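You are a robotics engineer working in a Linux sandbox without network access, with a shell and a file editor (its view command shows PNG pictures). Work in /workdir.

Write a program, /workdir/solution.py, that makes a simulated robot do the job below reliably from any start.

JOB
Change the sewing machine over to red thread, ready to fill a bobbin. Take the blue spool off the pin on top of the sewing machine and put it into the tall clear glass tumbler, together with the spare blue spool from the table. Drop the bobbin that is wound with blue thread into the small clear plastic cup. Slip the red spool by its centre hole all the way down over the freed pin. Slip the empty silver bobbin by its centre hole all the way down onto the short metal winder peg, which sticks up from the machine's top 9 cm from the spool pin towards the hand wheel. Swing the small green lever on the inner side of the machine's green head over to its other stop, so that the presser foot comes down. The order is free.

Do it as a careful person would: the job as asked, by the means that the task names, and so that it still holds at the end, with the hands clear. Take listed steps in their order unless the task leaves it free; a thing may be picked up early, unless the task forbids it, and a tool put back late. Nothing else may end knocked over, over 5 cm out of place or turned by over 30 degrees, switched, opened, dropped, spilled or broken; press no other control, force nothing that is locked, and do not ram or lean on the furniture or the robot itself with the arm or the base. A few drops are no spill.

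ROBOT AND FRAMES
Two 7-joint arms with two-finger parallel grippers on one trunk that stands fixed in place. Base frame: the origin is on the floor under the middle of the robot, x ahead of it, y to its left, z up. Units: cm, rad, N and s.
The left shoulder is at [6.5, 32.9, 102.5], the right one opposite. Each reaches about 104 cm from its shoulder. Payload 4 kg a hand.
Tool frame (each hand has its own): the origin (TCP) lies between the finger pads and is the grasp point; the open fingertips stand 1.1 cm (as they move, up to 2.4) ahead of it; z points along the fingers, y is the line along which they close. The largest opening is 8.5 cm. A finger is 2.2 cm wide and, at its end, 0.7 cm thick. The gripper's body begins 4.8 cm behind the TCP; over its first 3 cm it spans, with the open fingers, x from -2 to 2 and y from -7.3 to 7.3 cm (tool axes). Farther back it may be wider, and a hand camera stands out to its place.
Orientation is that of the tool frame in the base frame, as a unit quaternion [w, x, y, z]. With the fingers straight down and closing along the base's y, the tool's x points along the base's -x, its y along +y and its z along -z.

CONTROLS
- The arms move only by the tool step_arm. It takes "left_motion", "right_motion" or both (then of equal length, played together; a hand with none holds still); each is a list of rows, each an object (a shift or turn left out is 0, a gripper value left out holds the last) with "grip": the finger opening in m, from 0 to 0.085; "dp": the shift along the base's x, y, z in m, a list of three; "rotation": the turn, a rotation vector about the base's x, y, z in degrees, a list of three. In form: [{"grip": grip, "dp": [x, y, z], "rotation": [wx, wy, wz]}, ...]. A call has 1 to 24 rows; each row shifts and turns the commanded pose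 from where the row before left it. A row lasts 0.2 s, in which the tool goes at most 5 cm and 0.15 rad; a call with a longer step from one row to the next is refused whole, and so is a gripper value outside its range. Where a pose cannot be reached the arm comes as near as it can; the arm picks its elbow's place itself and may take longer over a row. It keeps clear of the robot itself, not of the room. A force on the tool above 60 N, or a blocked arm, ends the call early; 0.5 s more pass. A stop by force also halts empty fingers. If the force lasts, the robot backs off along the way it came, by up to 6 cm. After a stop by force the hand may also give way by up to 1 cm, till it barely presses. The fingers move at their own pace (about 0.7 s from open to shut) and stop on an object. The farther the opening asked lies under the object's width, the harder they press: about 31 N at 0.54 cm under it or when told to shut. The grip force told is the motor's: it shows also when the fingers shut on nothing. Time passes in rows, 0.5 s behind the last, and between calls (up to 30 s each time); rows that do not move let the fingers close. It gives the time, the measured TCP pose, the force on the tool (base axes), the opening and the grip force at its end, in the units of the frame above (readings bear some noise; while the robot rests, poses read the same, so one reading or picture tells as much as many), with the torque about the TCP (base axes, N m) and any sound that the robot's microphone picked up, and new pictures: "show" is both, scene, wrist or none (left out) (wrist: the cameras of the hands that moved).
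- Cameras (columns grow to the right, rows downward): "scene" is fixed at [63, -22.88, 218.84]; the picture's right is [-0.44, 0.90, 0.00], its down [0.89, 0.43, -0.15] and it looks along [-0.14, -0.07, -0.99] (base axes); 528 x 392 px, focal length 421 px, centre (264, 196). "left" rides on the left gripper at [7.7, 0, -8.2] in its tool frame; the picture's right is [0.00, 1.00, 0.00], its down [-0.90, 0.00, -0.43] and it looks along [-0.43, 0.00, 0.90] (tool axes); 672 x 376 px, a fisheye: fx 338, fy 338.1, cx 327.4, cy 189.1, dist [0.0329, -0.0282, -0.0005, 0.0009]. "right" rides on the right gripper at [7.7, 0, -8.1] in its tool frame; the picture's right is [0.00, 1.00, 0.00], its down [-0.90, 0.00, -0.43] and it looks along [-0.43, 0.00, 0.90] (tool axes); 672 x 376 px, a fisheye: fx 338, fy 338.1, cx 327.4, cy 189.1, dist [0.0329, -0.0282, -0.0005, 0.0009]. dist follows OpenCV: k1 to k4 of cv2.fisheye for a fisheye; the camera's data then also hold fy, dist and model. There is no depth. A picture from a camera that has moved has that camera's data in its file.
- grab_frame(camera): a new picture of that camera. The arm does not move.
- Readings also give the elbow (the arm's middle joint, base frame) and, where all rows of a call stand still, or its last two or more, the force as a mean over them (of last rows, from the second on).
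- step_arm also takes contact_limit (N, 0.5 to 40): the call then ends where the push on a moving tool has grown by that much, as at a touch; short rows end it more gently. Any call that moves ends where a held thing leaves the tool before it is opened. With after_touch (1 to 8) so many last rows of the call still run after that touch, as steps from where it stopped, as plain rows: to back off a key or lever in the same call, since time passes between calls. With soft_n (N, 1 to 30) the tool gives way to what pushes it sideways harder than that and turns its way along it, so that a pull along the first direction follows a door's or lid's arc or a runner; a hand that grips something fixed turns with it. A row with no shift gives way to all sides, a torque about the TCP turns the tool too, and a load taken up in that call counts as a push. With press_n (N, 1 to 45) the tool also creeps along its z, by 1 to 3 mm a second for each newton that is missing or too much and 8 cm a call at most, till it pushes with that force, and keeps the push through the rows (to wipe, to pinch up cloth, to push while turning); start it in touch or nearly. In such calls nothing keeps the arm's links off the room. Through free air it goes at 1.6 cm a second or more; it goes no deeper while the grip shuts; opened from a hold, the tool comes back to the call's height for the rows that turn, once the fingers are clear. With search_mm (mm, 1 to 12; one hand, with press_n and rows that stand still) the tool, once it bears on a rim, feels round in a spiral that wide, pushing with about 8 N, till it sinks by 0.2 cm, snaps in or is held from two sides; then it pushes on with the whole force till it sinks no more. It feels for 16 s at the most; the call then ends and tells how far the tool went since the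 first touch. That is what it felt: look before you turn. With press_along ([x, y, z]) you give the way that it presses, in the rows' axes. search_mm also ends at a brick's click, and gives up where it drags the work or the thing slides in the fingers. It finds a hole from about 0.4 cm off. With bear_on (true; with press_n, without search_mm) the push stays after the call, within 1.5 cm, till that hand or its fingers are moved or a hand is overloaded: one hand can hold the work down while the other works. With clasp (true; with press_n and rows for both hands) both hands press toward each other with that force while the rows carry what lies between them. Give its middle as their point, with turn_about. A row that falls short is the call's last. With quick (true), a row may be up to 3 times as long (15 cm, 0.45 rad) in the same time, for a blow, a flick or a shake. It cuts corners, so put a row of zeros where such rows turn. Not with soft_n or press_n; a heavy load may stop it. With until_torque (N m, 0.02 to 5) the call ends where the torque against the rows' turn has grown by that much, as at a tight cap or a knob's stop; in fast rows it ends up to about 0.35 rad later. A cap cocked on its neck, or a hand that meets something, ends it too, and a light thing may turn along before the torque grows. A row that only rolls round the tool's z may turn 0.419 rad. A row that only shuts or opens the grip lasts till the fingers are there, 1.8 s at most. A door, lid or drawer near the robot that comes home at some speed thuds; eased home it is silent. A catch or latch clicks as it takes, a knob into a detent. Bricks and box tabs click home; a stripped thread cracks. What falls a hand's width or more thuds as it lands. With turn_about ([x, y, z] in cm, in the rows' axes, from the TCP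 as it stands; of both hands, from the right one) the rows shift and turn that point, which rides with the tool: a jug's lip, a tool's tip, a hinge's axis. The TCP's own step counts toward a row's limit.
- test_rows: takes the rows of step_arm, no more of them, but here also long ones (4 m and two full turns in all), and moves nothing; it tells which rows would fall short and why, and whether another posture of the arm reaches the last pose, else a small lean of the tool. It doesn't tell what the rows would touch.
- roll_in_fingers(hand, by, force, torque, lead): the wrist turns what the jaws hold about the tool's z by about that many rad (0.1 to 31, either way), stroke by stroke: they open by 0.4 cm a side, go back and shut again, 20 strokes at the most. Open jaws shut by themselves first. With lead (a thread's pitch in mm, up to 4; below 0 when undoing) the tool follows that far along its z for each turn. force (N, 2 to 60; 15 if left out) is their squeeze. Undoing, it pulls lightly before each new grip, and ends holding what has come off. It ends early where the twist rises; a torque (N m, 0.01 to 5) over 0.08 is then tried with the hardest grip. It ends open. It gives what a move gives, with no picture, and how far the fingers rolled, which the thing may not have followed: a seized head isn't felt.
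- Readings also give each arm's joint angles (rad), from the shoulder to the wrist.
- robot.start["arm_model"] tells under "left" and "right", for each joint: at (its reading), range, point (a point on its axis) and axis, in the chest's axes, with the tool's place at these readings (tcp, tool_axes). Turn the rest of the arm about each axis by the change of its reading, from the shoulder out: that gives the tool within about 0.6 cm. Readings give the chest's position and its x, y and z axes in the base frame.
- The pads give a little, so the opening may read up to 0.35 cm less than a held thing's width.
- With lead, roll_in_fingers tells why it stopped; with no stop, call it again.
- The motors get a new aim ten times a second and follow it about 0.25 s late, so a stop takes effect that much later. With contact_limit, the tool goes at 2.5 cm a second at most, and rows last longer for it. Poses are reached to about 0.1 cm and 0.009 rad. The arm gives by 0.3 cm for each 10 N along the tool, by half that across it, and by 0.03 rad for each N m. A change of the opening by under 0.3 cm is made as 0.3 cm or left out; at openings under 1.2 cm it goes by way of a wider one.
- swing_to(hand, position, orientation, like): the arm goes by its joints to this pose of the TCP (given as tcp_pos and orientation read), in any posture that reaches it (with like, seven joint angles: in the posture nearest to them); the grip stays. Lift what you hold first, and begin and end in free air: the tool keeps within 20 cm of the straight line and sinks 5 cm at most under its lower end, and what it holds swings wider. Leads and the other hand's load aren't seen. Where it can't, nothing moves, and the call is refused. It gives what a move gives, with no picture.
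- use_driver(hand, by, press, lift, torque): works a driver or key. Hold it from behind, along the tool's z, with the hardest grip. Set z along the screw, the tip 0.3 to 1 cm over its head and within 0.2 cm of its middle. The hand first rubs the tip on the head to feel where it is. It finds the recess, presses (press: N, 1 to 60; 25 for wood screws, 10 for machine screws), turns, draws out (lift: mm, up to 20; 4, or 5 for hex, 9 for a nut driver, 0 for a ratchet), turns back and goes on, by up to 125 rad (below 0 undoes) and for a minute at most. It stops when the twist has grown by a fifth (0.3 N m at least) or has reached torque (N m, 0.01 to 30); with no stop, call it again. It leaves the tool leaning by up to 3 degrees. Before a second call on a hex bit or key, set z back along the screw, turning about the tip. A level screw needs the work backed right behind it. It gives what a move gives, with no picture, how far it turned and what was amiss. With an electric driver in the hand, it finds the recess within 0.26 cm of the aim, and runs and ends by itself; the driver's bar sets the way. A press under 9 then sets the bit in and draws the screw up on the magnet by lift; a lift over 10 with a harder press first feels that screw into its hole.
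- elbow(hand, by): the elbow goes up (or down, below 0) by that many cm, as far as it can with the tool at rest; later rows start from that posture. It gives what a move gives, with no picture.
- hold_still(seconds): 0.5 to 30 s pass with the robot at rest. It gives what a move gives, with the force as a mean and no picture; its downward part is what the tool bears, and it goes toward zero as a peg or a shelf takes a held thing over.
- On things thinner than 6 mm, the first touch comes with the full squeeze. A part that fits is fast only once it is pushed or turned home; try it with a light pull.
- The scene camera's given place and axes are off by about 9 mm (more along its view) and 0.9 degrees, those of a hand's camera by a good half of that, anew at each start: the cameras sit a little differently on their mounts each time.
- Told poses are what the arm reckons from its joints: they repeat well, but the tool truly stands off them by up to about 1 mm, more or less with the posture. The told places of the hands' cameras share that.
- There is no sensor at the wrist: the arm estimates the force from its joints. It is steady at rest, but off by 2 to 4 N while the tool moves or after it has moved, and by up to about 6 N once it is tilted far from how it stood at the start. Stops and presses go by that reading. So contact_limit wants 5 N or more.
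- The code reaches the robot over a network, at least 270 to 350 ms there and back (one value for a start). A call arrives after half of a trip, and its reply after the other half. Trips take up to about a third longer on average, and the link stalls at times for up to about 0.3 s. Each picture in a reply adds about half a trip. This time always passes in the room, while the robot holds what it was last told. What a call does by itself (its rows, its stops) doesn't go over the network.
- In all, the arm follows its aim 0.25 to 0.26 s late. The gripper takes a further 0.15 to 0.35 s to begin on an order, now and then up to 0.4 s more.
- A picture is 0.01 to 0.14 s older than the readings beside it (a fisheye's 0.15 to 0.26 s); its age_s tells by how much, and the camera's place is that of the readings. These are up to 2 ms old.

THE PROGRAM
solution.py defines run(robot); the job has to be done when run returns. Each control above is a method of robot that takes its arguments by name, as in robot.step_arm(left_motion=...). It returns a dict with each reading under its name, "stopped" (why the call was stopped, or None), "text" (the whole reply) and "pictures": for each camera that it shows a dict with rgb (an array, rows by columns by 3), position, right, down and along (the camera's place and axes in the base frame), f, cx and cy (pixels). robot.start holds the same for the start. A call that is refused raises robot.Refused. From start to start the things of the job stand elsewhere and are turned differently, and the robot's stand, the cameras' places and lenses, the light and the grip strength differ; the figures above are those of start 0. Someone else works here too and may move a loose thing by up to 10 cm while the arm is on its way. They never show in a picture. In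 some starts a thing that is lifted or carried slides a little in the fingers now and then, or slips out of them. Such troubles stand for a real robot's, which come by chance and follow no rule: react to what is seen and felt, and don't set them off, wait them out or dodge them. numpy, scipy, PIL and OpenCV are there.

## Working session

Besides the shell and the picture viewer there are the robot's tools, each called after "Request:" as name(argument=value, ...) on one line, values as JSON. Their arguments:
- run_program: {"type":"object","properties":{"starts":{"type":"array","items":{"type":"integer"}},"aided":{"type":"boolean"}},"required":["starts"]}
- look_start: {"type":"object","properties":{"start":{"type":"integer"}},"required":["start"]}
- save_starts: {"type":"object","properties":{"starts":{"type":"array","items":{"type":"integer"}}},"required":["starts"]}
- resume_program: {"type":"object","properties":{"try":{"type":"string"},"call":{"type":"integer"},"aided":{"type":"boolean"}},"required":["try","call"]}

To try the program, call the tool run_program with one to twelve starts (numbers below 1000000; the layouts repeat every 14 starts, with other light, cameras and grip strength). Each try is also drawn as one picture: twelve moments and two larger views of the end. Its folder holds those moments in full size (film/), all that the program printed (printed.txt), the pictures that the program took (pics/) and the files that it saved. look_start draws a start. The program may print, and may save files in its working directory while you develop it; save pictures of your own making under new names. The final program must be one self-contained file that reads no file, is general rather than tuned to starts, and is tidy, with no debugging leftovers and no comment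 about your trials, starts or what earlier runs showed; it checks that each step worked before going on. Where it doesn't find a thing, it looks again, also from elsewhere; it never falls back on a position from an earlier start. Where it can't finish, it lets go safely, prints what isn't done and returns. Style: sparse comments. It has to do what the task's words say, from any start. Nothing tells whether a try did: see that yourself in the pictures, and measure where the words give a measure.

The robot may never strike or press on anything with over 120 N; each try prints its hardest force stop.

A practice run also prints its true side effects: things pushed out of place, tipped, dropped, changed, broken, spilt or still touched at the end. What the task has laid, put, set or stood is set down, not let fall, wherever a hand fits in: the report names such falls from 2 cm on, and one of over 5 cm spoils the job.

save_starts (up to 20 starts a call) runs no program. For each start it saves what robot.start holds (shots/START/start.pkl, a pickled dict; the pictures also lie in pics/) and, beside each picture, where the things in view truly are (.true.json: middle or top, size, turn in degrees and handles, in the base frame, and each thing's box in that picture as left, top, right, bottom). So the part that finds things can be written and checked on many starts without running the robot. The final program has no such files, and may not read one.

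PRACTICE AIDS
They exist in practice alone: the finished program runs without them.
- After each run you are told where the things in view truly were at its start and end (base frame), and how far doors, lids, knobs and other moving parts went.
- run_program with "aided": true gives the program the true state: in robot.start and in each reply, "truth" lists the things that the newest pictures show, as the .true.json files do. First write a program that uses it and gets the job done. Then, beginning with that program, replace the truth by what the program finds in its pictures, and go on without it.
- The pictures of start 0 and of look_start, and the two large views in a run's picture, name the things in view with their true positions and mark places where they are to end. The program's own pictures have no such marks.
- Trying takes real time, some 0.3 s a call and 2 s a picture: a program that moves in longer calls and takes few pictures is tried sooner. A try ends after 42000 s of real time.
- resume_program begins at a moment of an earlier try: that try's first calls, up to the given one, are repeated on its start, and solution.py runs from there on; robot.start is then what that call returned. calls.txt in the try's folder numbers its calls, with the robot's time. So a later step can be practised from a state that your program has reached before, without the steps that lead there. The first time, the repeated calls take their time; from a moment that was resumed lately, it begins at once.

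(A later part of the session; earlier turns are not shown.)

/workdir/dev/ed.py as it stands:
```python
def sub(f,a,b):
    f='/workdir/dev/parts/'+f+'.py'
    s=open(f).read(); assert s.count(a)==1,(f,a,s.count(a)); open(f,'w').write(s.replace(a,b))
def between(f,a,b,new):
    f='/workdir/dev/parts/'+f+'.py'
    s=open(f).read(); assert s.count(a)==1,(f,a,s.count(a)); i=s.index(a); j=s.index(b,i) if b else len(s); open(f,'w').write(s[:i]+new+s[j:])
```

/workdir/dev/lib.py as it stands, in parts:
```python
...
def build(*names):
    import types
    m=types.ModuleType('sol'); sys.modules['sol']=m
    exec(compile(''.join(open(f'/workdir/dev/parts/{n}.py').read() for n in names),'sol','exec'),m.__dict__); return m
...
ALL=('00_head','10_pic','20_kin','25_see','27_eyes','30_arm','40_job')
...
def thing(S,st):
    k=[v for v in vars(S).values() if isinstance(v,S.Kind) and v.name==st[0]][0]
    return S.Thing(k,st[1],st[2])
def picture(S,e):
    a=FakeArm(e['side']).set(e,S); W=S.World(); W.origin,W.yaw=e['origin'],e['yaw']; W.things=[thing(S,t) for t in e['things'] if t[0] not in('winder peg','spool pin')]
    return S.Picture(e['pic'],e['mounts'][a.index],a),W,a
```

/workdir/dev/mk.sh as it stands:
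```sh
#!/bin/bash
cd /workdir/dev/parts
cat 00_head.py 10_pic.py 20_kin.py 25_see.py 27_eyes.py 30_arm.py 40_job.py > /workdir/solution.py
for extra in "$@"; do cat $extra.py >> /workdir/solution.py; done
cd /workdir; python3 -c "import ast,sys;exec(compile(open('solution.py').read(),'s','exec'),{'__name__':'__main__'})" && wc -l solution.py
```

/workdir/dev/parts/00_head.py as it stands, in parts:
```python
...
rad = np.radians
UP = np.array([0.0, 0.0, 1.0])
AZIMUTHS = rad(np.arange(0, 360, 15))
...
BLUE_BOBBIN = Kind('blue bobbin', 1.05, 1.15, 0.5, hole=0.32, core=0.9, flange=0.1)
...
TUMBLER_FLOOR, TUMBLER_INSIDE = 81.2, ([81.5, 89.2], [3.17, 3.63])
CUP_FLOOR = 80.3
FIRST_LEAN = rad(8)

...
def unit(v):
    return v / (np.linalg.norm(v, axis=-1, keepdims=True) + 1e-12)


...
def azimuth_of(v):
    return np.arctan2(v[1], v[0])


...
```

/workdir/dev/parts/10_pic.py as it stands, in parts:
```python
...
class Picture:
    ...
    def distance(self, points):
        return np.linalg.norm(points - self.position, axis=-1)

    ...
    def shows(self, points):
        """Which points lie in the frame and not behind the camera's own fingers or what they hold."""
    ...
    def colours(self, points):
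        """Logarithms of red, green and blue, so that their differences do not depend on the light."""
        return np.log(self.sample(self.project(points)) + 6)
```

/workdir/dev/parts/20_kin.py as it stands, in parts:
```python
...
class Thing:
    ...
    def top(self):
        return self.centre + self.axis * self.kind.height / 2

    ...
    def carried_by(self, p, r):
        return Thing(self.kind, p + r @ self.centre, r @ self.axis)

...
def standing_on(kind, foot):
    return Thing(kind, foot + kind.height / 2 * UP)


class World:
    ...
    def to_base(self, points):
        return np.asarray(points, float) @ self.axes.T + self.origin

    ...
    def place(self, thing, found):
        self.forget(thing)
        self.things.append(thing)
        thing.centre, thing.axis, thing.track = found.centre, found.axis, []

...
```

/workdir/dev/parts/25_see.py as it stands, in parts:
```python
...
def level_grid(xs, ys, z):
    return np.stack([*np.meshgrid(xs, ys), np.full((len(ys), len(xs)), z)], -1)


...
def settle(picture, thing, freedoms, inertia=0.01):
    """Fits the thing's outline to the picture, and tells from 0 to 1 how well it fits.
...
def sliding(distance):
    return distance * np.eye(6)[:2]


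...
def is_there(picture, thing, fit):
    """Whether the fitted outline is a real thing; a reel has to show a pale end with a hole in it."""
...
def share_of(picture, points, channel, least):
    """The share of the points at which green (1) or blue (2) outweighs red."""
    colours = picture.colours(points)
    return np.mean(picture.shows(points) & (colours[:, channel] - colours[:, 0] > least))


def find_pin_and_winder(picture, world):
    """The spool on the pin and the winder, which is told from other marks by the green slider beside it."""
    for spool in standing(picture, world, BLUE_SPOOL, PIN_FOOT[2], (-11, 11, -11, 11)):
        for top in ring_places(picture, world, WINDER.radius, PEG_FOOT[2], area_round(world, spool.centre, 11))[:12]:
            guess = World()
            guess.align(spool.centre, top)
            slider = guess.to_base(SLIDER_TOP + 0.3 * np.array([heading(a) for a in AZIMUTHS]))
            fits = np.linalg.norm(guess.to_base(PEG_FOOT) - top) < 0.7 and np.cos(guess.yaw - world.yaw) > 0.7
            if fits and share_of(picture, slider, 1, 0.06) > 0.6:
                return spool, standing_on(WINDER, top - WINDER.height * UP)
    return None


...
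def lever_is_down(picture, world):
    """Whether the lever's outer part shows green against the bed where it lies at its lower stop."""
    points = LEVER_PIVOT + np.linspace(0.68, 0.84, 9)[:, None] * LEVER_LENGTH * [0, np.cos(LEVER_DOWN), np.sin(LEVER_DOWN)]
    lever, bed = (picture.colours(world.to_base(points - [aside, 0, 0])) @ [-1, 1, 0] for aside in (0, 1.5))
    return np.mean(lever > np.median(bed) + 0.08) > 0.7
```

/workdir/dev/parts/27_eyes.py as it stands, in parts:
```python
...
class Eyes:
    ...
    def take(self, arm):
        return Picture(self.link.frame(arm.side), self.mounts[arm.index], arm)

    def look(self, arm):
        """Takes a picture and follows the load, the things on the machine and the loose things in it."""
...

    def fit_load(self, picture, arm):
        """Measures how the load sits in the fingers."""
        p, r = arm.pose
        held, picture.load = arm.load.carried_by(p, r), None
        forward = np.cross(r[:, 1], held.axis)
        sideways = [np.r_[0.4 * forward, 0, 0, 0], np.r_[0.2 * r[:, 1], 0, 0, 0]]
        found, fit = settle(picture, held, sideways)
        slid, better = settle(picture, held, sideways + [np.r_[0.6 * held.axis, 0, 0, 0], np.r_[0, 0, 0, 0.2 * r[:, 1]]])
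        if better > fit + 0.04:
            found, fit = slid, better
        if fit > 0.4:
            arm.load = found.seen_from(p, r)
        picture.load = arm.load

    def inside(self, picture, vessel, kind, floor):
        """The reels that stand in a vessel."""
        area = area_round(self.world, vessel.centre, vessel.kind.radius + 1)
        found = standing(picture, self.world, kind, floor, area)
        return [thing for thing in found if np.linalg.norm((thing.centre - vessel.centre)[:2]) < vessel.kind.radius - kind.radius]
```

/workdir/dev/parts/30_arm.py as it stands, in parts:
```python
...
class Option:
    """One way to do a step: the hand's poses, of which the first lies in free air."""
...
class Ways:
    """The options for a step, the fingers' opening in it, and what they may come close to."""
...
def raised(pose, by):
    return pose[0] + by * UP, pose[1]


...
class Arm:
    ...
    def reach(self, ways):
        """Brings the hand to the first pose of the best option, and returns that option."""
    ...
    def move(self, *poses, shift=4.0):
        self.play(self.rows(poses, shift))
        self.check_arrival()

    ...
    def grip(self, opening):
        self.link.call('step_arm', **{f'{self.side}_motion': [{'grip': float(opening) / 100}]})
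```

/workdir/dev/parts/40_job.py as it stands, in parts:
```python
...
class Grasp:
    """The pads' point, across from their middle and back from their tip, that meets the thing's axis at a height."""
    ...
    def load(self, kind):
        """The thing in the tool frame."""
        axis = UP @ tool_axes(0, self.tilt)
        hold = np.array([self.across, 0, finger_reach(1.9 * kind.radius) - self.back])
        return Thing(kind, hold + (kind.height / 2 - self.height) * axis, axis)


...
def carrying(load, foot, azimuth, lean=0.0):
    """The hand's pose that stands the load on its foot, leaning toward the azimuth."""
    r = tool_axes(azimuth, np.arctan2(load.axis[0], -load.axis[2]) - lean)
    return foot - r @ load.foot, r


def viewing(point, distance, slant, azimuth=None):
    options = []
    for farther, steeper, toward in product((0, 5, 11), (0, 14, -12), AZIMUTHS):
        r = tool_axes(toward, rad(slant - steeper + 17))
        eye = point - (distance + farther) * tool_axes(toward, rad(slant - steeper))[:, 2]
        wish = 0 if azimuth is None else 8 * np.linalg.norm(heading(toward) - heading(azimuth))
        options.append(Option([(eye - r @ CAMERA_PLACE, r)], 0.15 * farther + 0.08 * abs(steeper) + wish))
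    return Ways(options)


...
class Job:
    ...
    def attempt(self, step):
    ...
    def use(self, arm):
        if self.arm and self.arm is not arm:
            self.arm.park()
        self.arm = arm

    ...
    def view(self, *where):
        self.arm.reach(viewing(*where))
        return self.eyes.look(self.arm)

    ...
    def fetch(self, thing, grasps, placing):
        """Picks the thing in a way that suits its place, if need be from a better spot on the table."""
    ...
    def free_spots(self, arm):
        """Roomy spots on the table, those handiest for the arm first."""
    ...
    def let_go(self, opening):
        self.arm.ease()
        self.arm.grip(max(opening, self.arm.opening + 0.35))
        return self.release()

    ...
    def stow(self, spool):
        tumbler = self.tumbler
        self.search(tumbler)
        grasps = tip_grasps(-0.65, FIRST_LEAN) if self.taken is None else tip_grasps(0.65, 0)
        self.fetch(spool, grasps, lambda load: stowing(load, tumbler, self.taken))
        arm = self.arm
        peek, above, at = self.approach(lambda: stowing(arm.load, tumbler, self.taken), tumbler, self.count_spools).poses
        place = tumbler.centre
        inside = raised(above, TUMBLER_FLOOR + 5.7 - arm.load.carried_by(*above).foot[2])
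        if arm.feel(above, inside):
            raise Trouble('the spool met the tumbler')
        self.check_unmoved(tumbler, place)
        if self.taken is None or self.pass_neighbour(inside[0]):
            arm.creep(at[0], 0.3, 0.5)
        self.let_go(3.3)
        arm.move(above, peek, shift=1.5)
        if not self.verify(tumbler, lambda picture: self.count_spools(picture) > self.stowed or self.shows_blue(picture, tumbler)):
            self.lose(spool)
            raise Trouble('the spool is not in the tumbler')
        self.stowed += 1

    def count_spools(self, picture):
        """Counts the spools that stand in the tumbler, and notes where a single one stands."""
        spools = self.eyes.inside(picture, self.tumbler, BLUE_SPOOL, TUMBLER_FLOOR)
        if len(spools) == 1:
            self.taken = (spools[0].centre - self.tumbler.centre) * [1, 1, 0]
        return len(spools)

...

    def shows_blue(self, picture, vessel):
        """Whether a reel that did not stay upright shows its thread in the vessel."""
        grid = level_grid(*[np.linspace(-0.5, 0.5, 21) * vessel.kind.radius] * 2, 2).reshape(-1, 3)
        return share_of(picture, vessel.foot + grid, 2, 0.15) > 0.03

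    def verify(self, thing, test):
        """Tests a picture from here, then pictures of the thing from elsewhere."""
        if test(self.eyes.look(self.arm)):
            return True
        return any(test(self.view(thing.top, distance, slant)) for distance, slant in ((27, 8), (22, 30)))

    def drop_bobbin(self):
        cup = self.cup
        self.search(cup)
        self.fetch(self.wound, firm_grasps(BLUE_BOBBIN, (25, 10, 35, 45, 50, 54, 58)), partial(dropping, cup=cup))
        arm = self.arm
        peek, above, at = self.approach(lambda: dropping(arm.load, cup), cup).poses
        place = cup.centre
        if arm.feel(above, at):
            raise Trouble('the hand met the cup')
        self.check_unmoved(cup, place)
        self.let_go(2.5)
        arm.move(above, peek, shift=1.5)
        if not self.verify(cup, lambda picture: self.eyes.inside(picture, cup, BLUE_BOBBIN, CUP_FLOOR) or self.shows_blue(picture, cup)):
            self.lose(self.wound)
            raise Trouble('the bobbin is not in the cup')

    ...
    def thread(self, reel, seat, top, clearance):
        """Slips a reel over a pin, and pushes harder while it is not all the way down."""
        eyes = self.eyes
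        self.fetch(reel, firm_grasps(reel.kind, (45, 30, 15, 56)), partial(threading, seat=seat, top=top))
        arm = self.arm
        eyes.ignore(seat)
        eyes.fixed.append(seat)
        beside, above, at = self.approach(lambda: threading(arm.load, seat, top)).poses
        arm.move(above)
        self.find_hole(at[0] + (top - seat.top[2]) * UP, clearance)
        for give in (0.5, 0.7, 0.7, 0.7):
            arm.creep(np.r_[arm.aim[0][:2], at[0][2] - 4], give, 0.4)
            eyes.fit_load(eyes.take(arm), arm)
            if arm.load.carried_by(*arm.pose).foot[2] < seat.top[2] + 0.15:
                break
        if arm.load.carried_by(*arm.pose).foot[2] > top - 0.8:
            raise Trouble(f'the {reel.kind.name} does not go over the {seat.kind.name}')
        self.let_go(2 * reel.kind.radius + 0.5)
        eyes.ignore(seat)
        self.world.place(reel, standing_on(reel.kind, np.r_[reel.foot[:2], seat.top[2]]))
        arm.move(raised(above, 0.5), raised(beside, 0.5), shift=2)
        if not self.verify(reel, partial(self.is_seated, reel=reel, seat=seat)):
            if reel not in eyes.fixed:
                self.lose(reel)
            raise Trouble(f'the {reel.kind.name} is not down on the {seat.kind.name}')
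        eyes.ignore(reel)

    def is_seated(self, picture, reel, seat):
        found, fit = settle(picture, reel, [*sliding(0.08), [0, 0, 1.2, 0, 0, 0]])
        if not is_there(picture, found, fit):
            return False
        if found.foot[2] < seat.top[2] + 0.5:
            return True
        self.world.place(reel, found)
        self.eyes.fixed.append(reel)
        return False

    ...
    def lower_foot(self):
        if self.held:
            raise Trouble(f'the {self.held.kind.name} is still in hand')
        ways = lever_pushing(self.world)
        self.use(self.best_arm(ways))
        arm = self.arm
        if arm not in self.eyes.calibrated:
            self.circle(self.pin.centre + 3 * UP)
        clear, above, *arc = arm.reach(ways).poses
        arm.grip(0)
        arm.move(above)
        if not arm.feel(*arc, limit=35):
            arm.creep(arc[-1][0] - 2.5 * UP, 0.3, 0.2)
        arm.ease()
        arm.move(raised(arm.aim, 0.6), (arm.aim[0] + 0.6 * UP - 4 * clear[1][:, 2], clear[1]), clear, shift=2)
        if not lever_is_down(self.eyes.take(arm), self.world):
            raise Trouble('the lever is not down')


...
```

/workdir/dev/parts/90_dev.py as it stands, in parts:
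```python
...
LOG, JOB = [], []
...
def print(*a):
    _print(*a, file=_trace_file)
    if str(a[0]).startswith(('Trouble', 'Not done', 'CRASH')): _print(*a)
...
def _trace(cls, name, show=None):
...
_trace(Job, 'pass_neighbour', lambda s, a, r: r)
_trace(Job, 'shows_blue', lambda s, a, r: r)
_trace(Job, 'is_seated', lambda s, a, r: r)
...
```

View /workdir/dev/z.png

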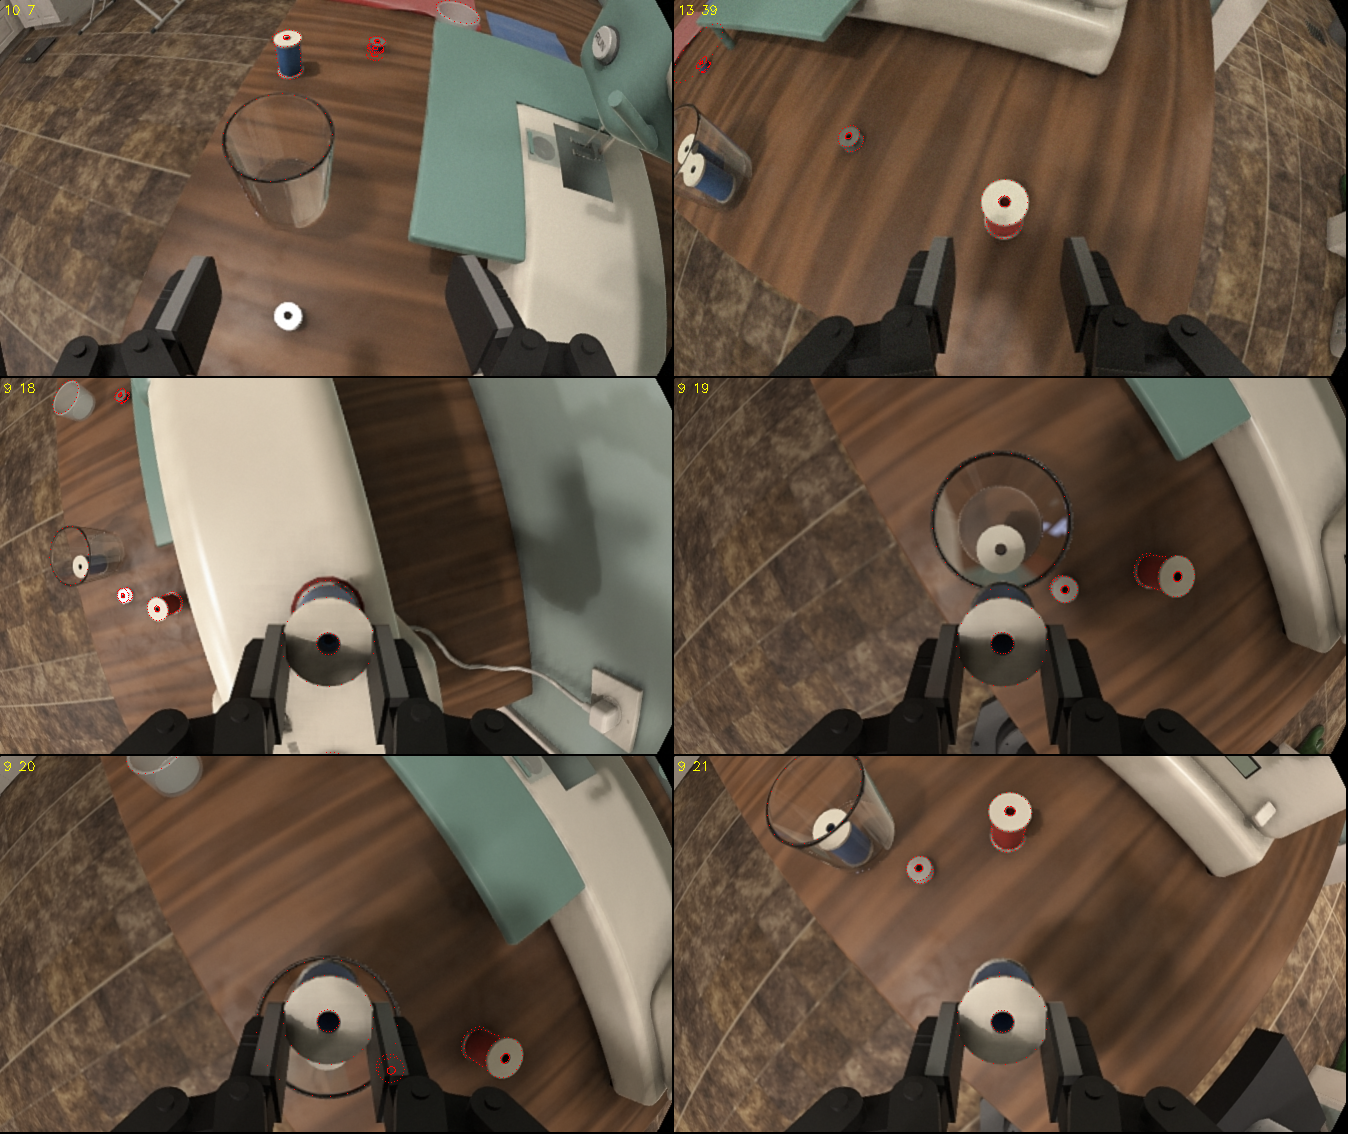

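```bash
cd /workdir/dev; cat > d5.py <<'E'
from lib import *
S=build(*ALL)
for f in sorted(glob.glob('/workdir/runs/%s_start*/log.pkl'%sys.argv[1])):
    L=pickle.load(open(f,'rb'))['log']; first=None
    for k,e in enumerate(L):
        if not e['load'] or not e['truth']: first=None; continue
        ld=thing(S,e['load']); p,r=e['pose']; held=ld.carried_by(p,r)
        c=[t for t in e['truth'] if t['name']==('bobbin' if 'bobbin' in ld.kind.name else 'thread spool')]
        if not c: continue
        u=min(c,key=lambda t:np.linalg.norm(t['centre']-held.centre))
        loc=(np.array(u['centre'])-p)@r
        if e['tag'].endswith('pick'): first=loc; ax0=ld.axis; continue
        if first is None: continue
        exp=np.degrees(np.arccos((r@ax0)[2]))
        d=loc-first
        if np.linalg.norm(d)>0.2 or abs(exp-min(u['tilt'],180-u['tilt']))>2.5: print(f[14:26],k,e['tag'][-22:],ld.kind.name,'shift',d,'along axis %.2f'%(d@ax0),'tilt',u['tilt'],'unslid %.0f'%exp,'op',e['opening'])
E
python3 d5.py '01[678]'
```

```text
016_start0/l 50 run.stow.approach blue spool shift [ 0.05 -0.15 -0.14] along axis 0.15 tilt 0 unslid 0 op 3.0
016_start0/l 56 run.stow.approach blue spool shift [ 0.06 -0.2  -0.06] along axis 0.08 tilt 0 unslid 0 op 2.96
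016_start0/l 78 un.mount_bobbin.thread empty bobbin shift [ 0.43  0.02 -0.31] along axis 0.53 tilt 0 unslid 1 op 1.81
016_start2/l 27 _spool.thread.approach red spool shift [ 0.16  0.04 -0.11] along axis 0.19 tilt 0 unslid 0 op 3.0
016_start3/l 36 un.mount_bobbin.thread empty bobbin shift [ 0.3  -0.02 -0.46] along axis 0.54 tilt 0 unslid 1 op 1.81
017_start0/l 21 run.stow.approach blue spool shift [ 0.02 -0.21 -0.05] along axis 0.05 tilt 0 unslid 0 op 3.08
017_start1/l 27 _spool.thread.approach red spool shift [-0.01 -0.2   0.03] along axis -0.03 tilt 0 unslid 0 op 3.01
017_start6/l 21 run.stow.approach blue spool shift [-0.12 -0.1  -0.13] along axis 0.01 tilt 1 unslid 0 op 2.69
017_start6/l 35 bobbin.thread.approach empty bobbin shift [ 0.17  0.14 -0.02] along axis 0.14 tilt 0 unslid 0 op 2.08
018_start11/ 48 n.drop_bobbin.approach blue bobbin shift [-0.17  0.16  0.07] along axis -0.14 tilt 0 unslid 0 op 2.05
018_start13/ 49 bobbin.thread.approach empty bobbin shift [-0.22  0.   -0.25] along axis 0.02 tilt 8 unslid 0 op 1.81
018_start13/ 50 bobbin.thread.approach empty bobbin shift [-0.17  0.11 -0.21] along axis 0.03 tilt 8 unslid 0 op 1.81
018_start13/ 51 un.mount_bobbin.thread empty bobbin shift [-0.18  0.02 -0.32] along axis 0.10 tilt 13 unslid 1 op 1.81
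018_start13/ 52 un.mount_bobbin.thread empty bobbin shift [-0.06  0.02 -0.46] along axis 0.28 tilt 0 unslid 1 op 1.81
018_start7/l 39 bobbin.thread.approach empty bobbin shift [-0.34 -0.07 -0.14] along axis -0.05 tilt 3 unslid 0 op 1.82
018_start7/l 40 bobbin.thread.approach empty bobbin shift [-0.33 -0.01 -0.16] along axis -0.03 tilt 3 unslid 0 op 1.82
018_start7/l 41 un.mount_bobbin.thread empty bobbin shift [-0.29 -0.05 -0.18] along axis 0.01 tilt 0 unslid 1 op 1.79
018_start8/l 37 bobbin.thread.approach empty bobbin shift [-0.44 -0.03 -0.14] along axis -0.10 tilt 3 unslid 0 op 1.82
018_start8/l 38 bobbin.thread.approach empty bobbin shift [-0.46  0.08 -0.16] along axis -0.09 tilt 3 unslid 0 op 1.82
018_start8/l 39 un.mount_bobbin.thread empty bobbin shift [-0.5   0.07 -0.22] along axis -0.06 tilt 2 unslid 1 op 1.82
```

```bash
cd /workdir/dev; cat > d6.py <<'E'
from lib import *
S=build(*ALL)
rows=[]
for f in sorted(glob.glob('/workdir/runs/%s_start*/log.pkl'%sys.argv[1])):
    L=pickle.load(open(f,'rb'))['log']; first=None
    for k,e in enumerate(L):
        if not e['load'] or not e['truth']: continue
        e['pic']['rgb']=cv2.imdecode(e['pic']['png'],1)
        P,W,a=picture(S,e); p,r=a.pose; held=a.load.carried_by(p,r); P.load=None
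        c=[t for t in e['truth'] if t['name']==('bobbin' if 'bobbin' in held.kind.name else 'thread spool')]
        if not c: continue
        u=min(c,key=lambda t:np.linalg.norm(t['centre']-held.centre))
        forward = np.cross(r[:, 1], held.axis)
        sideways = [np.r_[0.4 * forward, 0, 0, 0], np.r_[0.2 * r[:, 1], 0, 0, 0]]
        found, fit = S.settle(P, held, sideways)
        slid, better = S.settle(P, held, sideways + [np.r_[0.6 * held.axis, 0, 0, 0], np.r_[0, 0, 0, 0.2 * r[:, 1]]])
        tl=lambda t:np.degrees(np.arccos(t.axis[2]))
        if better>fit+0.02: print(f[14:26],k,e['tag'][-16:],held.kind.name[-8:],'%.2f +%.3f'%(fit,better-fit),'err',(found.centre-u['centre'])@r,(slid.centre-u['centre'])@r,'tilt %.0f %.0f true %d'%(tl(found),tl(slid),u['tilt']))
        rows.append(fit)
print(len(rows),np.percentile(rows,[1,5,25,50,75]))
E
python3 d6.py '01[78]'
```

```text
017_start0/l 19 stow.fetch.pick ue spool 0.69 +0.026 err [ 0.04  0.13 -0.16] [-0.08  0.14 -0.  ] tilt 0 0 true 0
017_start0/l 44 in.check_unmoved e bobbin 0.66 +0.021 err [-0.03  0.11 -0.07] [-0.09  0.11  0.13] tilt 0 13 true 1
017_start4/l 19 stow.fetch.pick ue spool 0.76 +0.022 err [ 0.01  0.04 -0.12] [ 0.13  0.04 -0.11] tilt 0 3 true 1
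017_start4/l 42 _bobbin.approach e bobbin 0.58 +0.028 err [-0.03  0.01 -0.15] [-0.24 -0.    0.17] tilt 0 5 true 0
017_start4/l 43 in.check_unmoved e bobbin 0.61 +0.033 err [-0.05  0.   -0.1 ] [-0.15 -0.    0.13] tilt 0 8 true 0
017_start5/l 19 stow.fetch.pick ue spool 0.75 +0.023 err [ 0.09 -0.18 -0.13] [-0.01 -0.17  0.01] tilt 0 0 true 0
017_start5/l 27 .thread.approach ed spool 0.68 +0.042 err [-0.05 -0.12  0.14] [ 0.11 -0.13  0.06] tilt 0 2 true 0
017_start5/l 36 nt_bobbin.thread y bobbin 0.67 +0.022 err [ 0.06 -0.09  0.05] [-0.04 -0.1   0.29] tilt 1 9 true 1
017_start5/l 40 shift_aside.pick e bobbin 0.71 +0.025 err [-0.02 -0.09  0.  ] [ 0.02 -0.09 -0.06] tilt 0 1 true 0
017_start5/l 42 et_down.approach e bobbin 0.68 +0.022 err [-0.   -0.08 -0.  ] [ 0.   -0.08 -0.06] tilt 0 3 true 0
017_start6/l 19 stow.fetch.pick ue spool 0.66 +0.026 err [ 0.12 -0.05 -0.09] [ 0.04 -0.05  0.03] tilt 0 0 true 1
017_start6/l 20 un.stow.approach ue spool 0.78 +0.029 err [ 0.25  0.09 -0.  ] [0.18 0.07 0.14] tilt 0 1 true 1
017_start6/l 26 hread.fetch.pick ed spool 0.81 +0.022 err [0.12 0.09 0.1 ] [0.19 0.09 0.04] tilt 0 0 true 0
017_start7/l 24 un.stow.approach ue spool 0.76 +0.028 err [ 0.02  0.03 -0.11] [-0.06  0.02  0.  ] tilt 0 1 true 1
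017_start7/l 25 ow.check_unmoved ue spool 0.76 +0.022 err [ 0.01 -0.   -0.07] [-0.06 -0.    0.01] tilt 0 1 true 1
017_start7/l 45 _bobbin.approach e bobbin 0.62 +0.050 err [-0.02  0.01  0.1 ] [ 0.26  0.04 -0.25] tilt 0 1 true 0
018_start1/l 11 stow.fetch.pick ue spool 0.70 +0.032 err [-0.    0.07 -0.04] [-0.27  0.07  0.19] tilt 0 2 true 0
018_start1/l 12 un.stow.approach ue spool 0.69 +0.020 err [ 0.07  0.01 -0.08] [-0.11  0.01  0.19] tilt 8 7 true 8
018_start1/l 41 _bobbin.approach e bobbin 0.54 +0.036 err [-0.01  0.1   0.01] [ 0.33  0.1  -0.48] tilt 0 0 true 0
018_start1/l 42 in.check_unmoved e bobbin 0.53 +0.033 err [-0.06  0.08  0.01] [ 0.23  0.06 -0.39] tilt 0 1 true 0
018_start10/ 48 _bobbin.approach e bobbin 0.61 +0.027 err [-0.05 -0.   -0.01] [ 0.22 -0.03 -0.31] tilt 0 1 true 0
018_start10/ 49 in.check_unmoved e bobbin 0.60 +0.033 err [-0.02 -0.07 -0.01] [ 0.25 -0.09 -0.38] tilt 0 1 true 0
018_start11/ 17 un.stow.approach ue spool 0.73 +0.021 err [ 0.07 -0.11  0.06] [ 0.21 -0.12 -0.06] tilt 8 7 true 8
018_start11/ 23 stow.fetch.pick ue spool 0.71 +0.023 err [ 0.13 -0.05 -0.06] [ 0.02 -0.05  0.08] tilt 0 0 true 1
018_start11/ 24 un.stow.approach ue spool 0.78 +0.057 err [ 0.17 -0.09 -0.12] [ 0.01 -0.08  0.14] tilt 0 1 true 1
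018_start11/ 33 .thread.approach ed spool 0.63 +0.027 err [0.   0.11 0.05] [-0.04  0.11  0.19] tilt 0 1 true 0
018_start12/ 42 hread.fetch.pick y bobbin 0.65 +0.054 err [ 0.4   0.05 -0.38] [ 0.12  0.08 -0.07] tilt 0 1 true 0
018_start13/ 52 nt_bobbin.thread y bobbin 0.71 +0.029 err [-0.3   0.06  0.19] [-0.08  0.05 -0.01] tilt 1 5 true 0
018_start7/l 51 _bobbin.approach e bobbin 0.65 +0.023 err [-0.11 -0.02  0.15] [ 0.25  0.   -0.29] tilt 0 1 true 1
018_start7/l 52 _bobbin.approach e bobbin 0.69 +0.033 err [-0.12  0.03  0.09] [ 0.09  0.06 -0.2 ] tilt 0 4 true 1
018_start7/l 53 in.check_unmoved e bobbin 0.69 +0.051 err [-0.03  0.04  0.12] [ 0.26  0.06 -0.25] tilt 0 2 true 1
018_start8/l 22 stow.fetch.pick ue spool 0.70 +0.024 err [ 0.1   0.05 -0.11] [ 0.15  0.05 -0.01] tilt 0 3 true 0
018_start8/l 31 .thread.approach ed spool 0.77 +0.022 err [0.02 0.01 0.  ] [-0.03  0.02  0.09] tilt 0 1 true 0
018_start8/l 37 .thread.approach y bobbin 0.78 +0.022 err [ 0.03  0.07 -0.05] [ 0.24  0.06 -0.29] tilt 0 2 true 3
018_start8/l 38 .thread.approach y bobbin 0.65 +0.027 err [-0.01 -0.03 -0.06] [ 0.3  -0.02 -0.34] tilt 0 3 true 3
018_start9/l 19 un.stow.approach ue spool 0.72 +0.044 err [ 0.17 -0.04 -0.07] [-0.31 -0.04  0.07] tilt 0 8 true 1
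018_start9/l 51 _bobbin.approach e bobbin 0.54 +0.026 err [0.02 0.04 0.04] [ 0.26  0.1  -0.1 ] tilt 1 5 true 0
290 [0.49 0.58 0.67 0.72 0.76]
```

```bash
cd /workdir/dev; cp -r parts parts_018; cat > e1.py <<'E'
from ed import *
sub('40_job',"""        if not lever_is_down(self.eyes.take(arm), self.world):
""","""        arm.grip(4)
        if not lever_is_down(self.eyes.take(arm), self.world):
""")
between('40_job',"    def shows_blue(self, picture, vessel):","    def drop_bobbin(self):",'''    def verify(self, thing, slant, test):
        """Tests pictures of the thing from up to three sides."""
        facing = azimuth_of(self.arm.aim[1][:, 0])
        return any(test(self.view(thing.centre, 25, slant, facing + rad(aside))) for aside in (0, 70, -70))

''')
sub('40_job',"""        if not self.verify(tumbler, lambda picture: self.count_spools(picture) > self.stowed or self.shows_blue(picture, tumbler)):
""","""        if not self.is_stowed(self.eyes.look(arm)) and not self.verify(tumbler, 10, self.is_stowed):
""")
sub('40_job',"""    def count_spools(self, picture):""","""    def is_stowed(self, picture):
        return self.count_spools(picture) > self.stowed or share_of(picture, floor_of(self.tumbler, 2), 2, 0.15) > 0.1

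    def count_spools(self, picture):""")
sub('40_job',"""        if not self.verify(cup, lambda picture: self.eyes.inside(picture, cup, BLUE_BOBBIN, CUP_FLOOR) or self.shows_blue(picture, cup)):
""","""        if not self.verify(cup, 24, partial(holds_bobbin, cup=cup)):
""")
sub('40_job',"self.verify(reel, partial(self.is_seated, reel=reel, seat=seat))","self.verify(reel, 45, partial(self.is_seated, reel=reel, seat=seat))")
sub('40_job',"""        if not is_there(picture, found, fit):
            return False
        if found.foot[2] < seat.top[2] + 0.5:""","""        if fit < reel.kind.least_fit:
            return False
        if found.foot[2] < seat.top[2] + 0.4:""")
sub('40_job',"""            eyes.fit_load(eyes.take(arm), arm)
""","""            eyes.fit_load(eyes.take(arm), arm, proof=0.03)
""")
sub('27_eyes','''    def fit_load(self, picture, arm):
        """Measures how the load sits in the fingers."""''','''    def fit_load(self, picture, arm, proof=0.07):
        """Measures how the load sits in the fingers; a slide along its axis or a tilt has to fit better by proof."""''')
sub('27_eyes',"fit + 0.04:","fit + proof:")
sub('27_eyes',"np.r_[0.4 * forward, 0, 0, 0]","np.r_[0.4 * held.kind.radius * forward, 0, 0, 0]")
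sub('25_see',"def find_pin_and_winder(",'''def floor_of(vessel, height):
    """Points that fill the vessel's inside at a height."""
    grid = level_grid(*[np.linspace(-0.62, 0.62, 41) * vessel.kind.radius] * 2, 0).reshape(-1, 3)
    return vessel.foot + height * UP + grid[np.linalg.norm(grid, axis=1) < 0.62 * vessel.kind.radius]


def holds_bobbin(picture, cup):
    """Whether a bobbin's hole or thread shows dark against the cup's pale floor."""
    points = floor_of(cup, 1.2)
    red = picture.colours(points)[:, 0]
    return np.mean(picture.shows(points) & (red < np.median(red) - 0.6)) > 0.004


def find_pin_and_winder(''')
sub('00_head',"CUP_FLOOR = 80.3\n","")
sub('90_dev',"_trace(Job, 'shows_blue', lambda s, a, r: r)","_trace(Job, 'verify', lambda s, a, r: r)")
E
python3 e1.py; cat > d7.py <<'E'
from lib import *
S=build(*ALL)
pos,neg,cupn,cupp=[],[],[],[]
for f in sorted(glob.glob('/workdir/runs/01[78]_start*/log.pkl')):
    L=pickle.load(open(f,'rb'))['log']
    for k,e in enumerate(L):
        if k<7 or not e['truth'] or e['side']=='scene': continue
        e['pic']['rgb']=cv2.imdecode(e['pic']['png'],1)
        P,W,a=picture(S,e)
        if a.load is None:
          for kind,foot,name in ((S.EMPTY_BOBBIN,S.PEG_FOOT,'bobbin'),(S.RED_SPOOL,S.PIN_FOOT,'thread spool')):
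            reel=S.standing_on(kind,W.to_base(foot))
            if P.distance(reel.centre)<32 and P.shows(reel.centre[None])[0]:
                there=[t for t in e['truth'] if t['name']==name and np.linalg.norm(t['centre']-reel.centre)<1.5]
                found,fit=S.settle(P,reel,[*S.sliding(0.08),[0,0,1.2,0,0,0]])
                sl=np.degrees(np.arccos(S.unit(P.position-reel.centre)[2]))
                (pos if there else neg).append((kind.radius,fit,sl,found.centre[2]-reel.centre[2]))
        for cup in [t for t in W.things if t.kind.name=='cup']:
            sl=np.degrees(np.arccos(S.unit(P.position-cup.centre)[2]))
            if P.distance(cup.centre)<36 and P.shows(cup.centre[None])[0] and sl<40 and a.load is None:
                there=[t for t in e['truth'] if t['name']=='bobbin' and np.linalg.norm(t['centre']-cup.centre)<3]
                pts=S.floor_of(cup,1.2); red=P.colours(pts)[:,0]
                (cupp if there else cupn).append((f[14:26],k,int(sl),round(float(np.mean(P.shows(pts)&(red<np.median(red)-0.6))),3),round(float(np.median(red)-red.min()),2)))
pos,neg=np.array(pos),np.array(neg)
for r in (1.05,1.55):
    for lo,hi in((0,25),(25,70)):
        p=pos[(pos[:,0]==r)&(pos[:,2]>lo)&(pos[:,2]<hi)]; n=neg[(neg[:,0]==r)&(neg[:,2]>lo)&(neg[:,2]<hi)]
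        pc=lambda v,q: np.percentile(v,q) if len(v) else None
        print(r,lo,'pos',len(p),pc(p[:,1],[0,10,50]),'dz',pc(p[:,3],[0,10,50,90,100]),'neg',len(n),pc(n[:,1],[50,90,100]))
print([c[2:] for c in cupp]); print(len(cupn),sorted(cupn,key=lambda c:-c[4])[:12])
E
python3 d7.py
```

```text
1.05 0 pos 23 [0.53 0.54 0.62] dz [-0.55 -0.1   0.12  0.5   0.6 ] neg 18 [0.4  0.55 0.62]
1.05 25 pos 3 [0.61 0.61 0.63] dz [-0.18 -0.1   0.19  0.19  0.19] neg 5 [0.39 0.4  0.4 ]
1.55 0 pos 47 [0.56 0.61 0.69] dz [-0.62 -0.36 -0.12  0.24  0.55] neg 0 None
1.55 25 pos 20 [0.56 0.65 0.73] dz [-0.19 -0.18 -0.12  0.01  0.09] neg 1 [0.34 0.34 0.34]
[(14, 0.025, 1.41), (18, 0.028, 1.38), (13, 0.024, 1.58), (3, 0.0, 0.28), (7, 0.0, 0.54), (27, 0.04, 1.84), (3, 0.0, 0.44), (7, 0.002, 0.85), (26, 0.052, 1.69), (16, 0.033, 1.19), (15, 0.203, 1.55), (3, 0.0, 0.28), (7, 0.0, 0.5), (26, 0.049, 1.8), (3, 0.0, 0.23), (7, 0.0, 0.45), (26, 0.022, 1.69), (38, 0.0, 0.16), (38, 0.0, 0.18), (38, 0.0, 0.17), (38, 0.0, 0.17), (38, 0.0, 0.18), (38, 0.0, 0.31), (38, 0.0, 0.3), (38, 0.0, 0.17), (38, 0.0, 0.31), (38, 0.0, 0.31), (38, 0.0, 0.18), (38, 0.0, 0.32), (38, 0.0, 0.29), (38, 0.0, 0.18), (16, 0.014, 1.77), (4, 0.0, 0.51), (7, 0.002, 0.85), (27, 0.027, 1.7), (12, 0.124, 1.09)]
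79 [('018_start11/', 11, 28, 0.0, 2.39), ('017_start7/l', 58, 26, 0.0, 1.32), ('018_start7/l', 21, 37, 0.0, 0.66), ('018_start11/', 12, 33, 0.0, 0.29), ('017_start7/l', 62, 20, 0.0, 0.27), ('018_start13/', 12, 35, 0.0, 0.27), ('018_start13/', 20, 25, 0.0, 0.27), ('017_start7/l', 48, 5, 0.0, 0.26), ('017_start7/l', 50, 27, 0.0, 0.26), ('018_start11/', 20, 26, 0.0, 0.26), ('017_start5/l', 39, 34, 0.0, 0.25), ('018_start11/', 14, 36, 0.0, 0.25)]
```

```bash
cd /workdir/dev; cat > e2.py <<'E'
from ed import *
sub('40_job',"product((0, 5, 11), (0, 14, -12), AZIMUTHS)","product((0, 5, 11), (0, 0.4 * slant, -0.3 * slant), AZIMUTHS)")
sub('40_job',"0.08 * abs(steeper)","3 * abs(steeper) / slant")
sub('40_job',"self.verify(cup, 24,","self.verify(cup, 22,")
E
python3 e2.py
cat > parts/t_lie.py <<'E'

def _lay(job, thing, spot):
    big = thing.kind.radius > 1.2
    g = Grasp(rad(-15), 0, 1.4, 3.0) if big else Grasp(rad(-20), 0.3, 0.5, 0.9)
    load = g.load(thing.kind)
    def ways(load):
        ats = [carrying(load, spot + 2.3 * UP, az, rad(-80)) for az in AZIMUTHS]
        rng = np.random.default_rng(int(abs(spot[0]) * 100))
        return Ways([Option([raised(at, 11), raised(at, 3), at], 6 * rng.random()) for at in ats], 2 * thing.kind.radius + 1)
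    job.fetch(thing, [g], ways)
    arm = job.arm
    o = arm.reach(ways(arm.load))
    arm.move(*o.poses[1:], shift=2)
    job.let_go(2 * thing.kind.radius + 1)
    arm.move(o.poses[0], shift=2)
    job.world.place(thing, standing_on(thing.kind, spot))
    return spot

def _work(self):
    self.attempt(self.survey)
    w = self.world; rng = np.random.default_rng(int(abs(w.origin[0]) * 1000))
    spots = []; special = rng.integers(4)
    for k, thing in enumerate((self.spare, self.red, self.wound, self.empty)):
        spot = self.free_spots(self.arm)[0]
        if k == special: spot = w.to_base([16, 15, 87])
        if k == (special + 1) % 4: spot = w.to_base([8, 2, 109])
        self.attempt(lambda: spots.append(_lay(self, thing, spot)))
    del LOG[:]
    self.eyes.loose = []
    for spot in spots * 4 + [w.to_base([x, 27, 82]) for x in (0, 18, 36)] * 2:
        with suppress(Trouble):
            self.view(spot + np.r_[rng.normal(size=2) * 4, 2], rng.uniform(22, 34), rng.uniform(12, 40), rng.uniform(0, 6.28) if rng.random() < 0.4 else None)
    self.attempt(lambda: self.use(None))
    return []
Job.work = _work
E
./mk.sh 90_dev t_lie
```

```text
1789 solution.py
```

Request:
run_program(starts=[14,17,20,23], aided=true)

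```text
start 14: the program ran to its end; ended at 315 s after 160 calls; force stops 0; side effects: none; picture: runs/019_start14/film.png
truly, at the start (base frame, cm): thread spool middle [52.0, -52.0, 111.5], turned 90.0 degrees; tumbler middle [88.9, -18.0, 84.6], turned 84.0 degrees; thread spool middle [78.2, -22.9, 82.5], turned -9.0 degrees; bobbin middle [85.1, -26.9, 80.6], turned -78.0 degrees; dosing cup middle [93.6, -37.4, 82.6], turned -104.0 degrees; thread spool middle [46.3, -19.3, 82.5], turned 103.0 degrees; spool pin top [52.0, -52.0, 109.1], turned 180.0 degrees; bobbin middle [57.9, -20.8, 80.6], turned 95.0 degrees; bobbin winder top [43.5, -50.0, 109.4], turned 180.0 degrees; presser foot lever middle [64.7, -44.1, 97.7], turned to 50.0 degrees (shut 0.0, open 50.0); sewing machine plug middle [30.0, -78.7, 100.0], turned -180.0 degrees; sewing machine hand wheel middle [34.6, -50.0, 102.5], turned to -0.0 degrees (shut 0.0, open 360.0); bobbin winder spindle middle [43.5, -50.0, 109.7], turned to 0.0 degrees (shut 0.0, open 360.0); sewing machine cord middle [33.2, -71.4, 84.1]; bobbin winder slider middle [46.8, -47.1, 109.8], slid to 0.0 (shut 0.0, open 2.0); sewing machine speed dial middle [42.5, -41.9, 99.0], turned to 55.0 degrees (shut 0.0, open 110.0)
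truly, at the end (base frame, cm): thread spool middle [52.0, -52.0, 111.5], turned 90.0 degrees; tumbler middle [88.9, -18.0, 84.6], turned 84.0 degrees; thread spool middle [57.9, -47.9, 110.3], turned 31.0 degrees; bobbin middle [47.4, -29.0, 80.6], turned 9.0 degrees; dosing cup middle [93.6, -37.4, 82.6], turned -104.0 degrees; thread spool middle [53.8, -18.4, 81.3], turned -135.0 degrees; spool pin top [52.0, -52.0, 109.1], turned 180.0 degrees; bobbin middle [67.3, -34.4, 88.1], turned -12.0 degrees; bobbin winder top [43.5, -50.0, 109.4], turned 180.0 degrees; presser foot lever middle [64.7, -44.1, 97.7], turned to 50.0 degrees (shut 0.0, open 50.0); sewing machine plug middle [30.0, -78.7, 100.0], turned -180.0 degrees; sewing machine hand wheel middle [34.6, -50.0, 102.5], turned to -0.0 degrees (shut 0.0, open 360.0); bobbin winder spindle middle [43.5, -50.0, 109.7], turned to 0.0 degrees (shut 0.0, open 360.0); sewing machine cord middle [33.2, -71.4, 84.1]; bobbin winder slider middle [46.8, -47.1, 109.8], slid to 0.0 (shut 0.0, open 2.0); sewing machine speed dial middle [42.5, -41.9, 99.0], turned to 55.0 degrees (shut 0.0, open 110.0)
truly, parts that move: presser foot lever turns from 0 (shut) to 50 (open) degrees: 50 at the start, 50 to 50 on the way, 50 at the end; sewing machine hand wheel turns from 0 (shut) to 360 (open) degrees: -0 at the start, -0 to -0 on the way, -0 at the end; bobbin winder spindle turns from 0 (shut) to 360 (open) degrees: 0 at the start, 0 to 0 on the way, 0 at the end; bobbin winder slider slides from 0 (shut) to 20 (open) mm: 0 at the start, 0 to 0 on the way, 0 at the end; sewing machine speed dial turns from 0 (shut) to 110 (open) degrees: 55 at the start, 55 to 55 on the way, 55 at the end; sewing machine power switch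 turns from 0 (shut) to 50 (open) degrees: -0 at the start, -0 to -0 on the way, -0 at the end; needle drawer slides from 0 (shut) to 336 (open) mm: 0 at the start, 0 to 0 on the way, 0 at the end; sewing machine run button slides from 0 (shut) to 3 (open) mm: -0 at the start, -0 to -0 on the way, -0 at the end

start 17: the program ran to its end; ended at 328 s after 151 calls; force stops 0; side effects: none; picture: runs/019_start17/film.png
truly, at the start (base frame, cm): thread spool middle [27.0, -87.0, 111.5], turned 90.0 degrees; tumbler middle [39.8, -59.8, 84.6], turned -176.0 degrees; thread spool middle [56.9, -56.0, 82.5], turned -73.0 degrees; bobbin middle [63.3, -66.1, 80.6], turned 96.0 degrees; dosing cup middle [65.4, -59.0, 82.6], turned 169.0 degrees; thread spool middle [19.8, -51.7, 82.5], turned 80.0 degrees; spool pin top [27.0, -87.0, 109.1], turned 180.0 degrees; bobbin middle [36.2, -52.8, 80.6], turned -55.0 degrees; bobbin winder top [18.5, -85.0, 109.4], turned 180.0 degrees; presser foot lever middle [39.7, -79.1, 97.7], turned to 50.0 degrees (shut 0.0, open 50.0); sewing machine speed dial middle [17.5, -76.9, 99.0], turned to 55.0 degrees (shut 0.0, open 110.0); sewing machine hand wheel middle [9.6, -85.0, 102.5], turned to -0.0 degrees (shut 0.0, open 360.0); bobbin winder slider middle [21.8, -82.1, 109.8], slid to 0.0 (shut 0.0, open 2.0); bobbin winder spindle middle [18.5, -85.0, 109.7], turned to 0.0 degrees (shut 0.0, open 360.0); sewing machine power switch middle [14.5, -76.9, 90.5], turned to -0.0 degrees (shut 0.0, open 50.0); thimble middle [5.0, -55.0, 81.0], turned 90.0 degrees
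truly, at the end (base frame, cm): 
truly, parts that move: presser foot lever turns from 0 (shut) to 50 (open) degrees: 50 at the start, 50 to 50 on the way, 50 at the end; sewing machine speed dial turns from 0 (shut) to 110 (open) degrees: 55 at the start, 55 to 55 on the way, 55 at the end; sewing machine hand wheel turns from 0 (shut) to 360 (open) degrees: -0 at the start, -0 to -0 on the way, -0 at the end; bobbin winder slider slides from 0 (shut) to 20 (open) mm: 0 at the start, 0 to 0 on the way, 0 at the end; bobbin winder spindle turns from 0 (shut) to 360 (open) degrees: 0 at the start, 0 to 0 on the way, 0 at the end; sewing machine power switch turns from 0 (shut) to 50 (open) degrees: -0 at the start, -0 to -0 on the way, -0 at the end; sewing machine run button slides from 0 (shut) to 3 (open) mm: -0 at the start, -0 to -0 on the way, -0 at the end; bobbin cover slides from 0 (shut) to 36 (open) mm: 0 at the start, 0 to 0 on the way, 0 at the end
Trouble: no clear way leads there

start 20: the program ran to its end; ended at 347 s after 158 calls; force stops 0; side effects: none; picture: runs/019_start20/film.png
truly, at the start (base frame, cm): thread spool middle [87.0, 27.0, 111.5], turned 180.0 degrees; tumbler middle [53.0, 40.7, 84.6], turned 85.0 degrees; thread spool middle [62.7, 58.5, 82.5], turned 3.0 degrees; bobbin middle [66.8, 65.1, 80.6], turned 83.0 degrees; dosing cup middle [73.1, 67.9, 82.6], turned -119.0 degrees; thread spool middle [58.6, 26.8, 82.5], turned -163.0 degrees; spool pin top [87.0, 27.0, 109.1], turned -90.0 degrees; bobbin middle [59.1, 33.7, 80.6], turned -144.0 degrees; bobbin winder top [85.0, 18.5, 109.4], turned -90.0 degrees; presser foot lever middle [79.1, 39.7, 97.7], turned to 50.0 degrees (shut 0.0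, open 50.0); sewing machine speed dial middle [76.9, 17.5, 99.0], turned to 55.0 degrees (shut 0.0, open 110.0); sewing machine run button middle [78.1, 46.0, 98.5], slid to -0.0 (shut 0.0, open 0.3)
truly, at the end (base frame, cm): 
truly, parts that move: presser foot lever turns from 0 (shut) to 50 (open) degrees: 50 at the start, 50 to 50 on the way, 50 at the end; sewing machine speed dial turns from 0 (shut) to 110 (open) degrees: 55 at the start, 55 to 55 on the way, 55 at the end; sewing machine run button slides from 0 (shut) to 3 (open) mm: -0 at the start, -0 to -0 on the way, -0 at the end; bobbin winder slider slides from 0 (shut) to 20 (open) mm: 0 at the start, 0 to 0 on the way, 0 at the end; bobbin winder spindle turns from 0 (shut) to 360 (open) degrees: 0 at the start, 0 to 0 on the way, 0 at the end; sewing machine hand wheel turns from 0 (shut) to 360 (open) degrees: -0 at the start, -0 to -0 on the way, -0 at the end; sewing machine power switch turns from 0 (shut) to 50 (open) degrees: -0 at the start, -0 to -0 on the way, -0 at the end; needle drawer slides from 0 (shut) to 336 (open) mm: 0 at the start, 0 to 0 on the way, 0 at the end

start 23: the program ran to its end; ended at 353 s after 176 calls; force stops 0; side effects: none; picture: runs/019_start23/film.png
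truly, at the start (base frame, cm): thread spool middle [57.0, -57.0, 111.5], turned 90.0 degrees; tumbler middle [67.5, -25.2, 84.6], turned 85.0 degrees; thread spool middle [82.1, -20.3, 82.5], turned -95.0 degrees; bobbin middle [91.1, -32.7, 80.6], turned 154.0 degrees; dosing cup middle [93.5, -24.2, 82.6], turned 66.0 degrees; thread spool middle [57.6, -34.5, 82.5], turned -27.0 degrees; spool pin top [57.0, -57.0, 109.1], turned 180.0 degrees; bobbin middle [60.5, -27.0, 80.6], turned 9.0 degrees; bobbin winder top [48.5, -55.0, 109.4], turned 180.0 degrees; presser foot lever middle [69.7, -49.1, 97.7], turned to 50.0 degrees (shut 0.0, open 50.0); sewing machine hand wheel middle [39.6, -55.0, 102.5], turned to -0.0 degrees (shut 0.0, open 360.0); sewing machine plug middle [35.0, -83.7, 100.0], turned -180.0 degrees; bobbin winder spindle middle [48.5, -55.0, 109.7], turned to 0.0 degrees (shut 0.0, open 360.0); sewing machine cord middle [38.2, -76.4, 84.1]; bobbin winder slider middle [51.8, -52.1, 109.8], slid to 0.0 (shut 0.0, open 2.0); sewing machine speed dial middle [47.5, -46.9, 99.0], turned to 55.0 degrees (shut 0.0, open 110.0)
truly, at the end (base frame, cm): 
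truly, parts that move: presser foot lever turns from 0 (shut) to 50 (open) degrees: 50 at the start, 50 to 50 on the way, 50 at the end; sewing machine hand wheel turns from 0 (shut) to 360 (open) degrees: -0 at the start, -0 to -0 on the way, -0 at the end; bobbin winder spindle turns from 0 (shut) to 360 (open) degrees: 0 at the start, 0 to 0 on the way, -0 at the end; bobbin winder slider slides from 0 (shut) to 20 (open) mm: 0 at the start, 0 to 0 on the way, 0 at the end; sewing machine speed dial turns from 0 (shut) to 110 (open) degrees: 55 at the start, 55 to 55 on the way, 55 at the end; sewing machine power switch turns from 0 (shut) to 50 (open) degrees: -0 at the start, -0 to -0 on the way, -0 at the end; needle drawer slides from 0 (shut) to 336 (open) mm: 0 at the start, 0 to 0 on the way, 0 at the end; sewing machine run button slides from 0 (shut) to 3 (open) mm: -0 at the start, -0 to -0 on the way, -0 at the end
```

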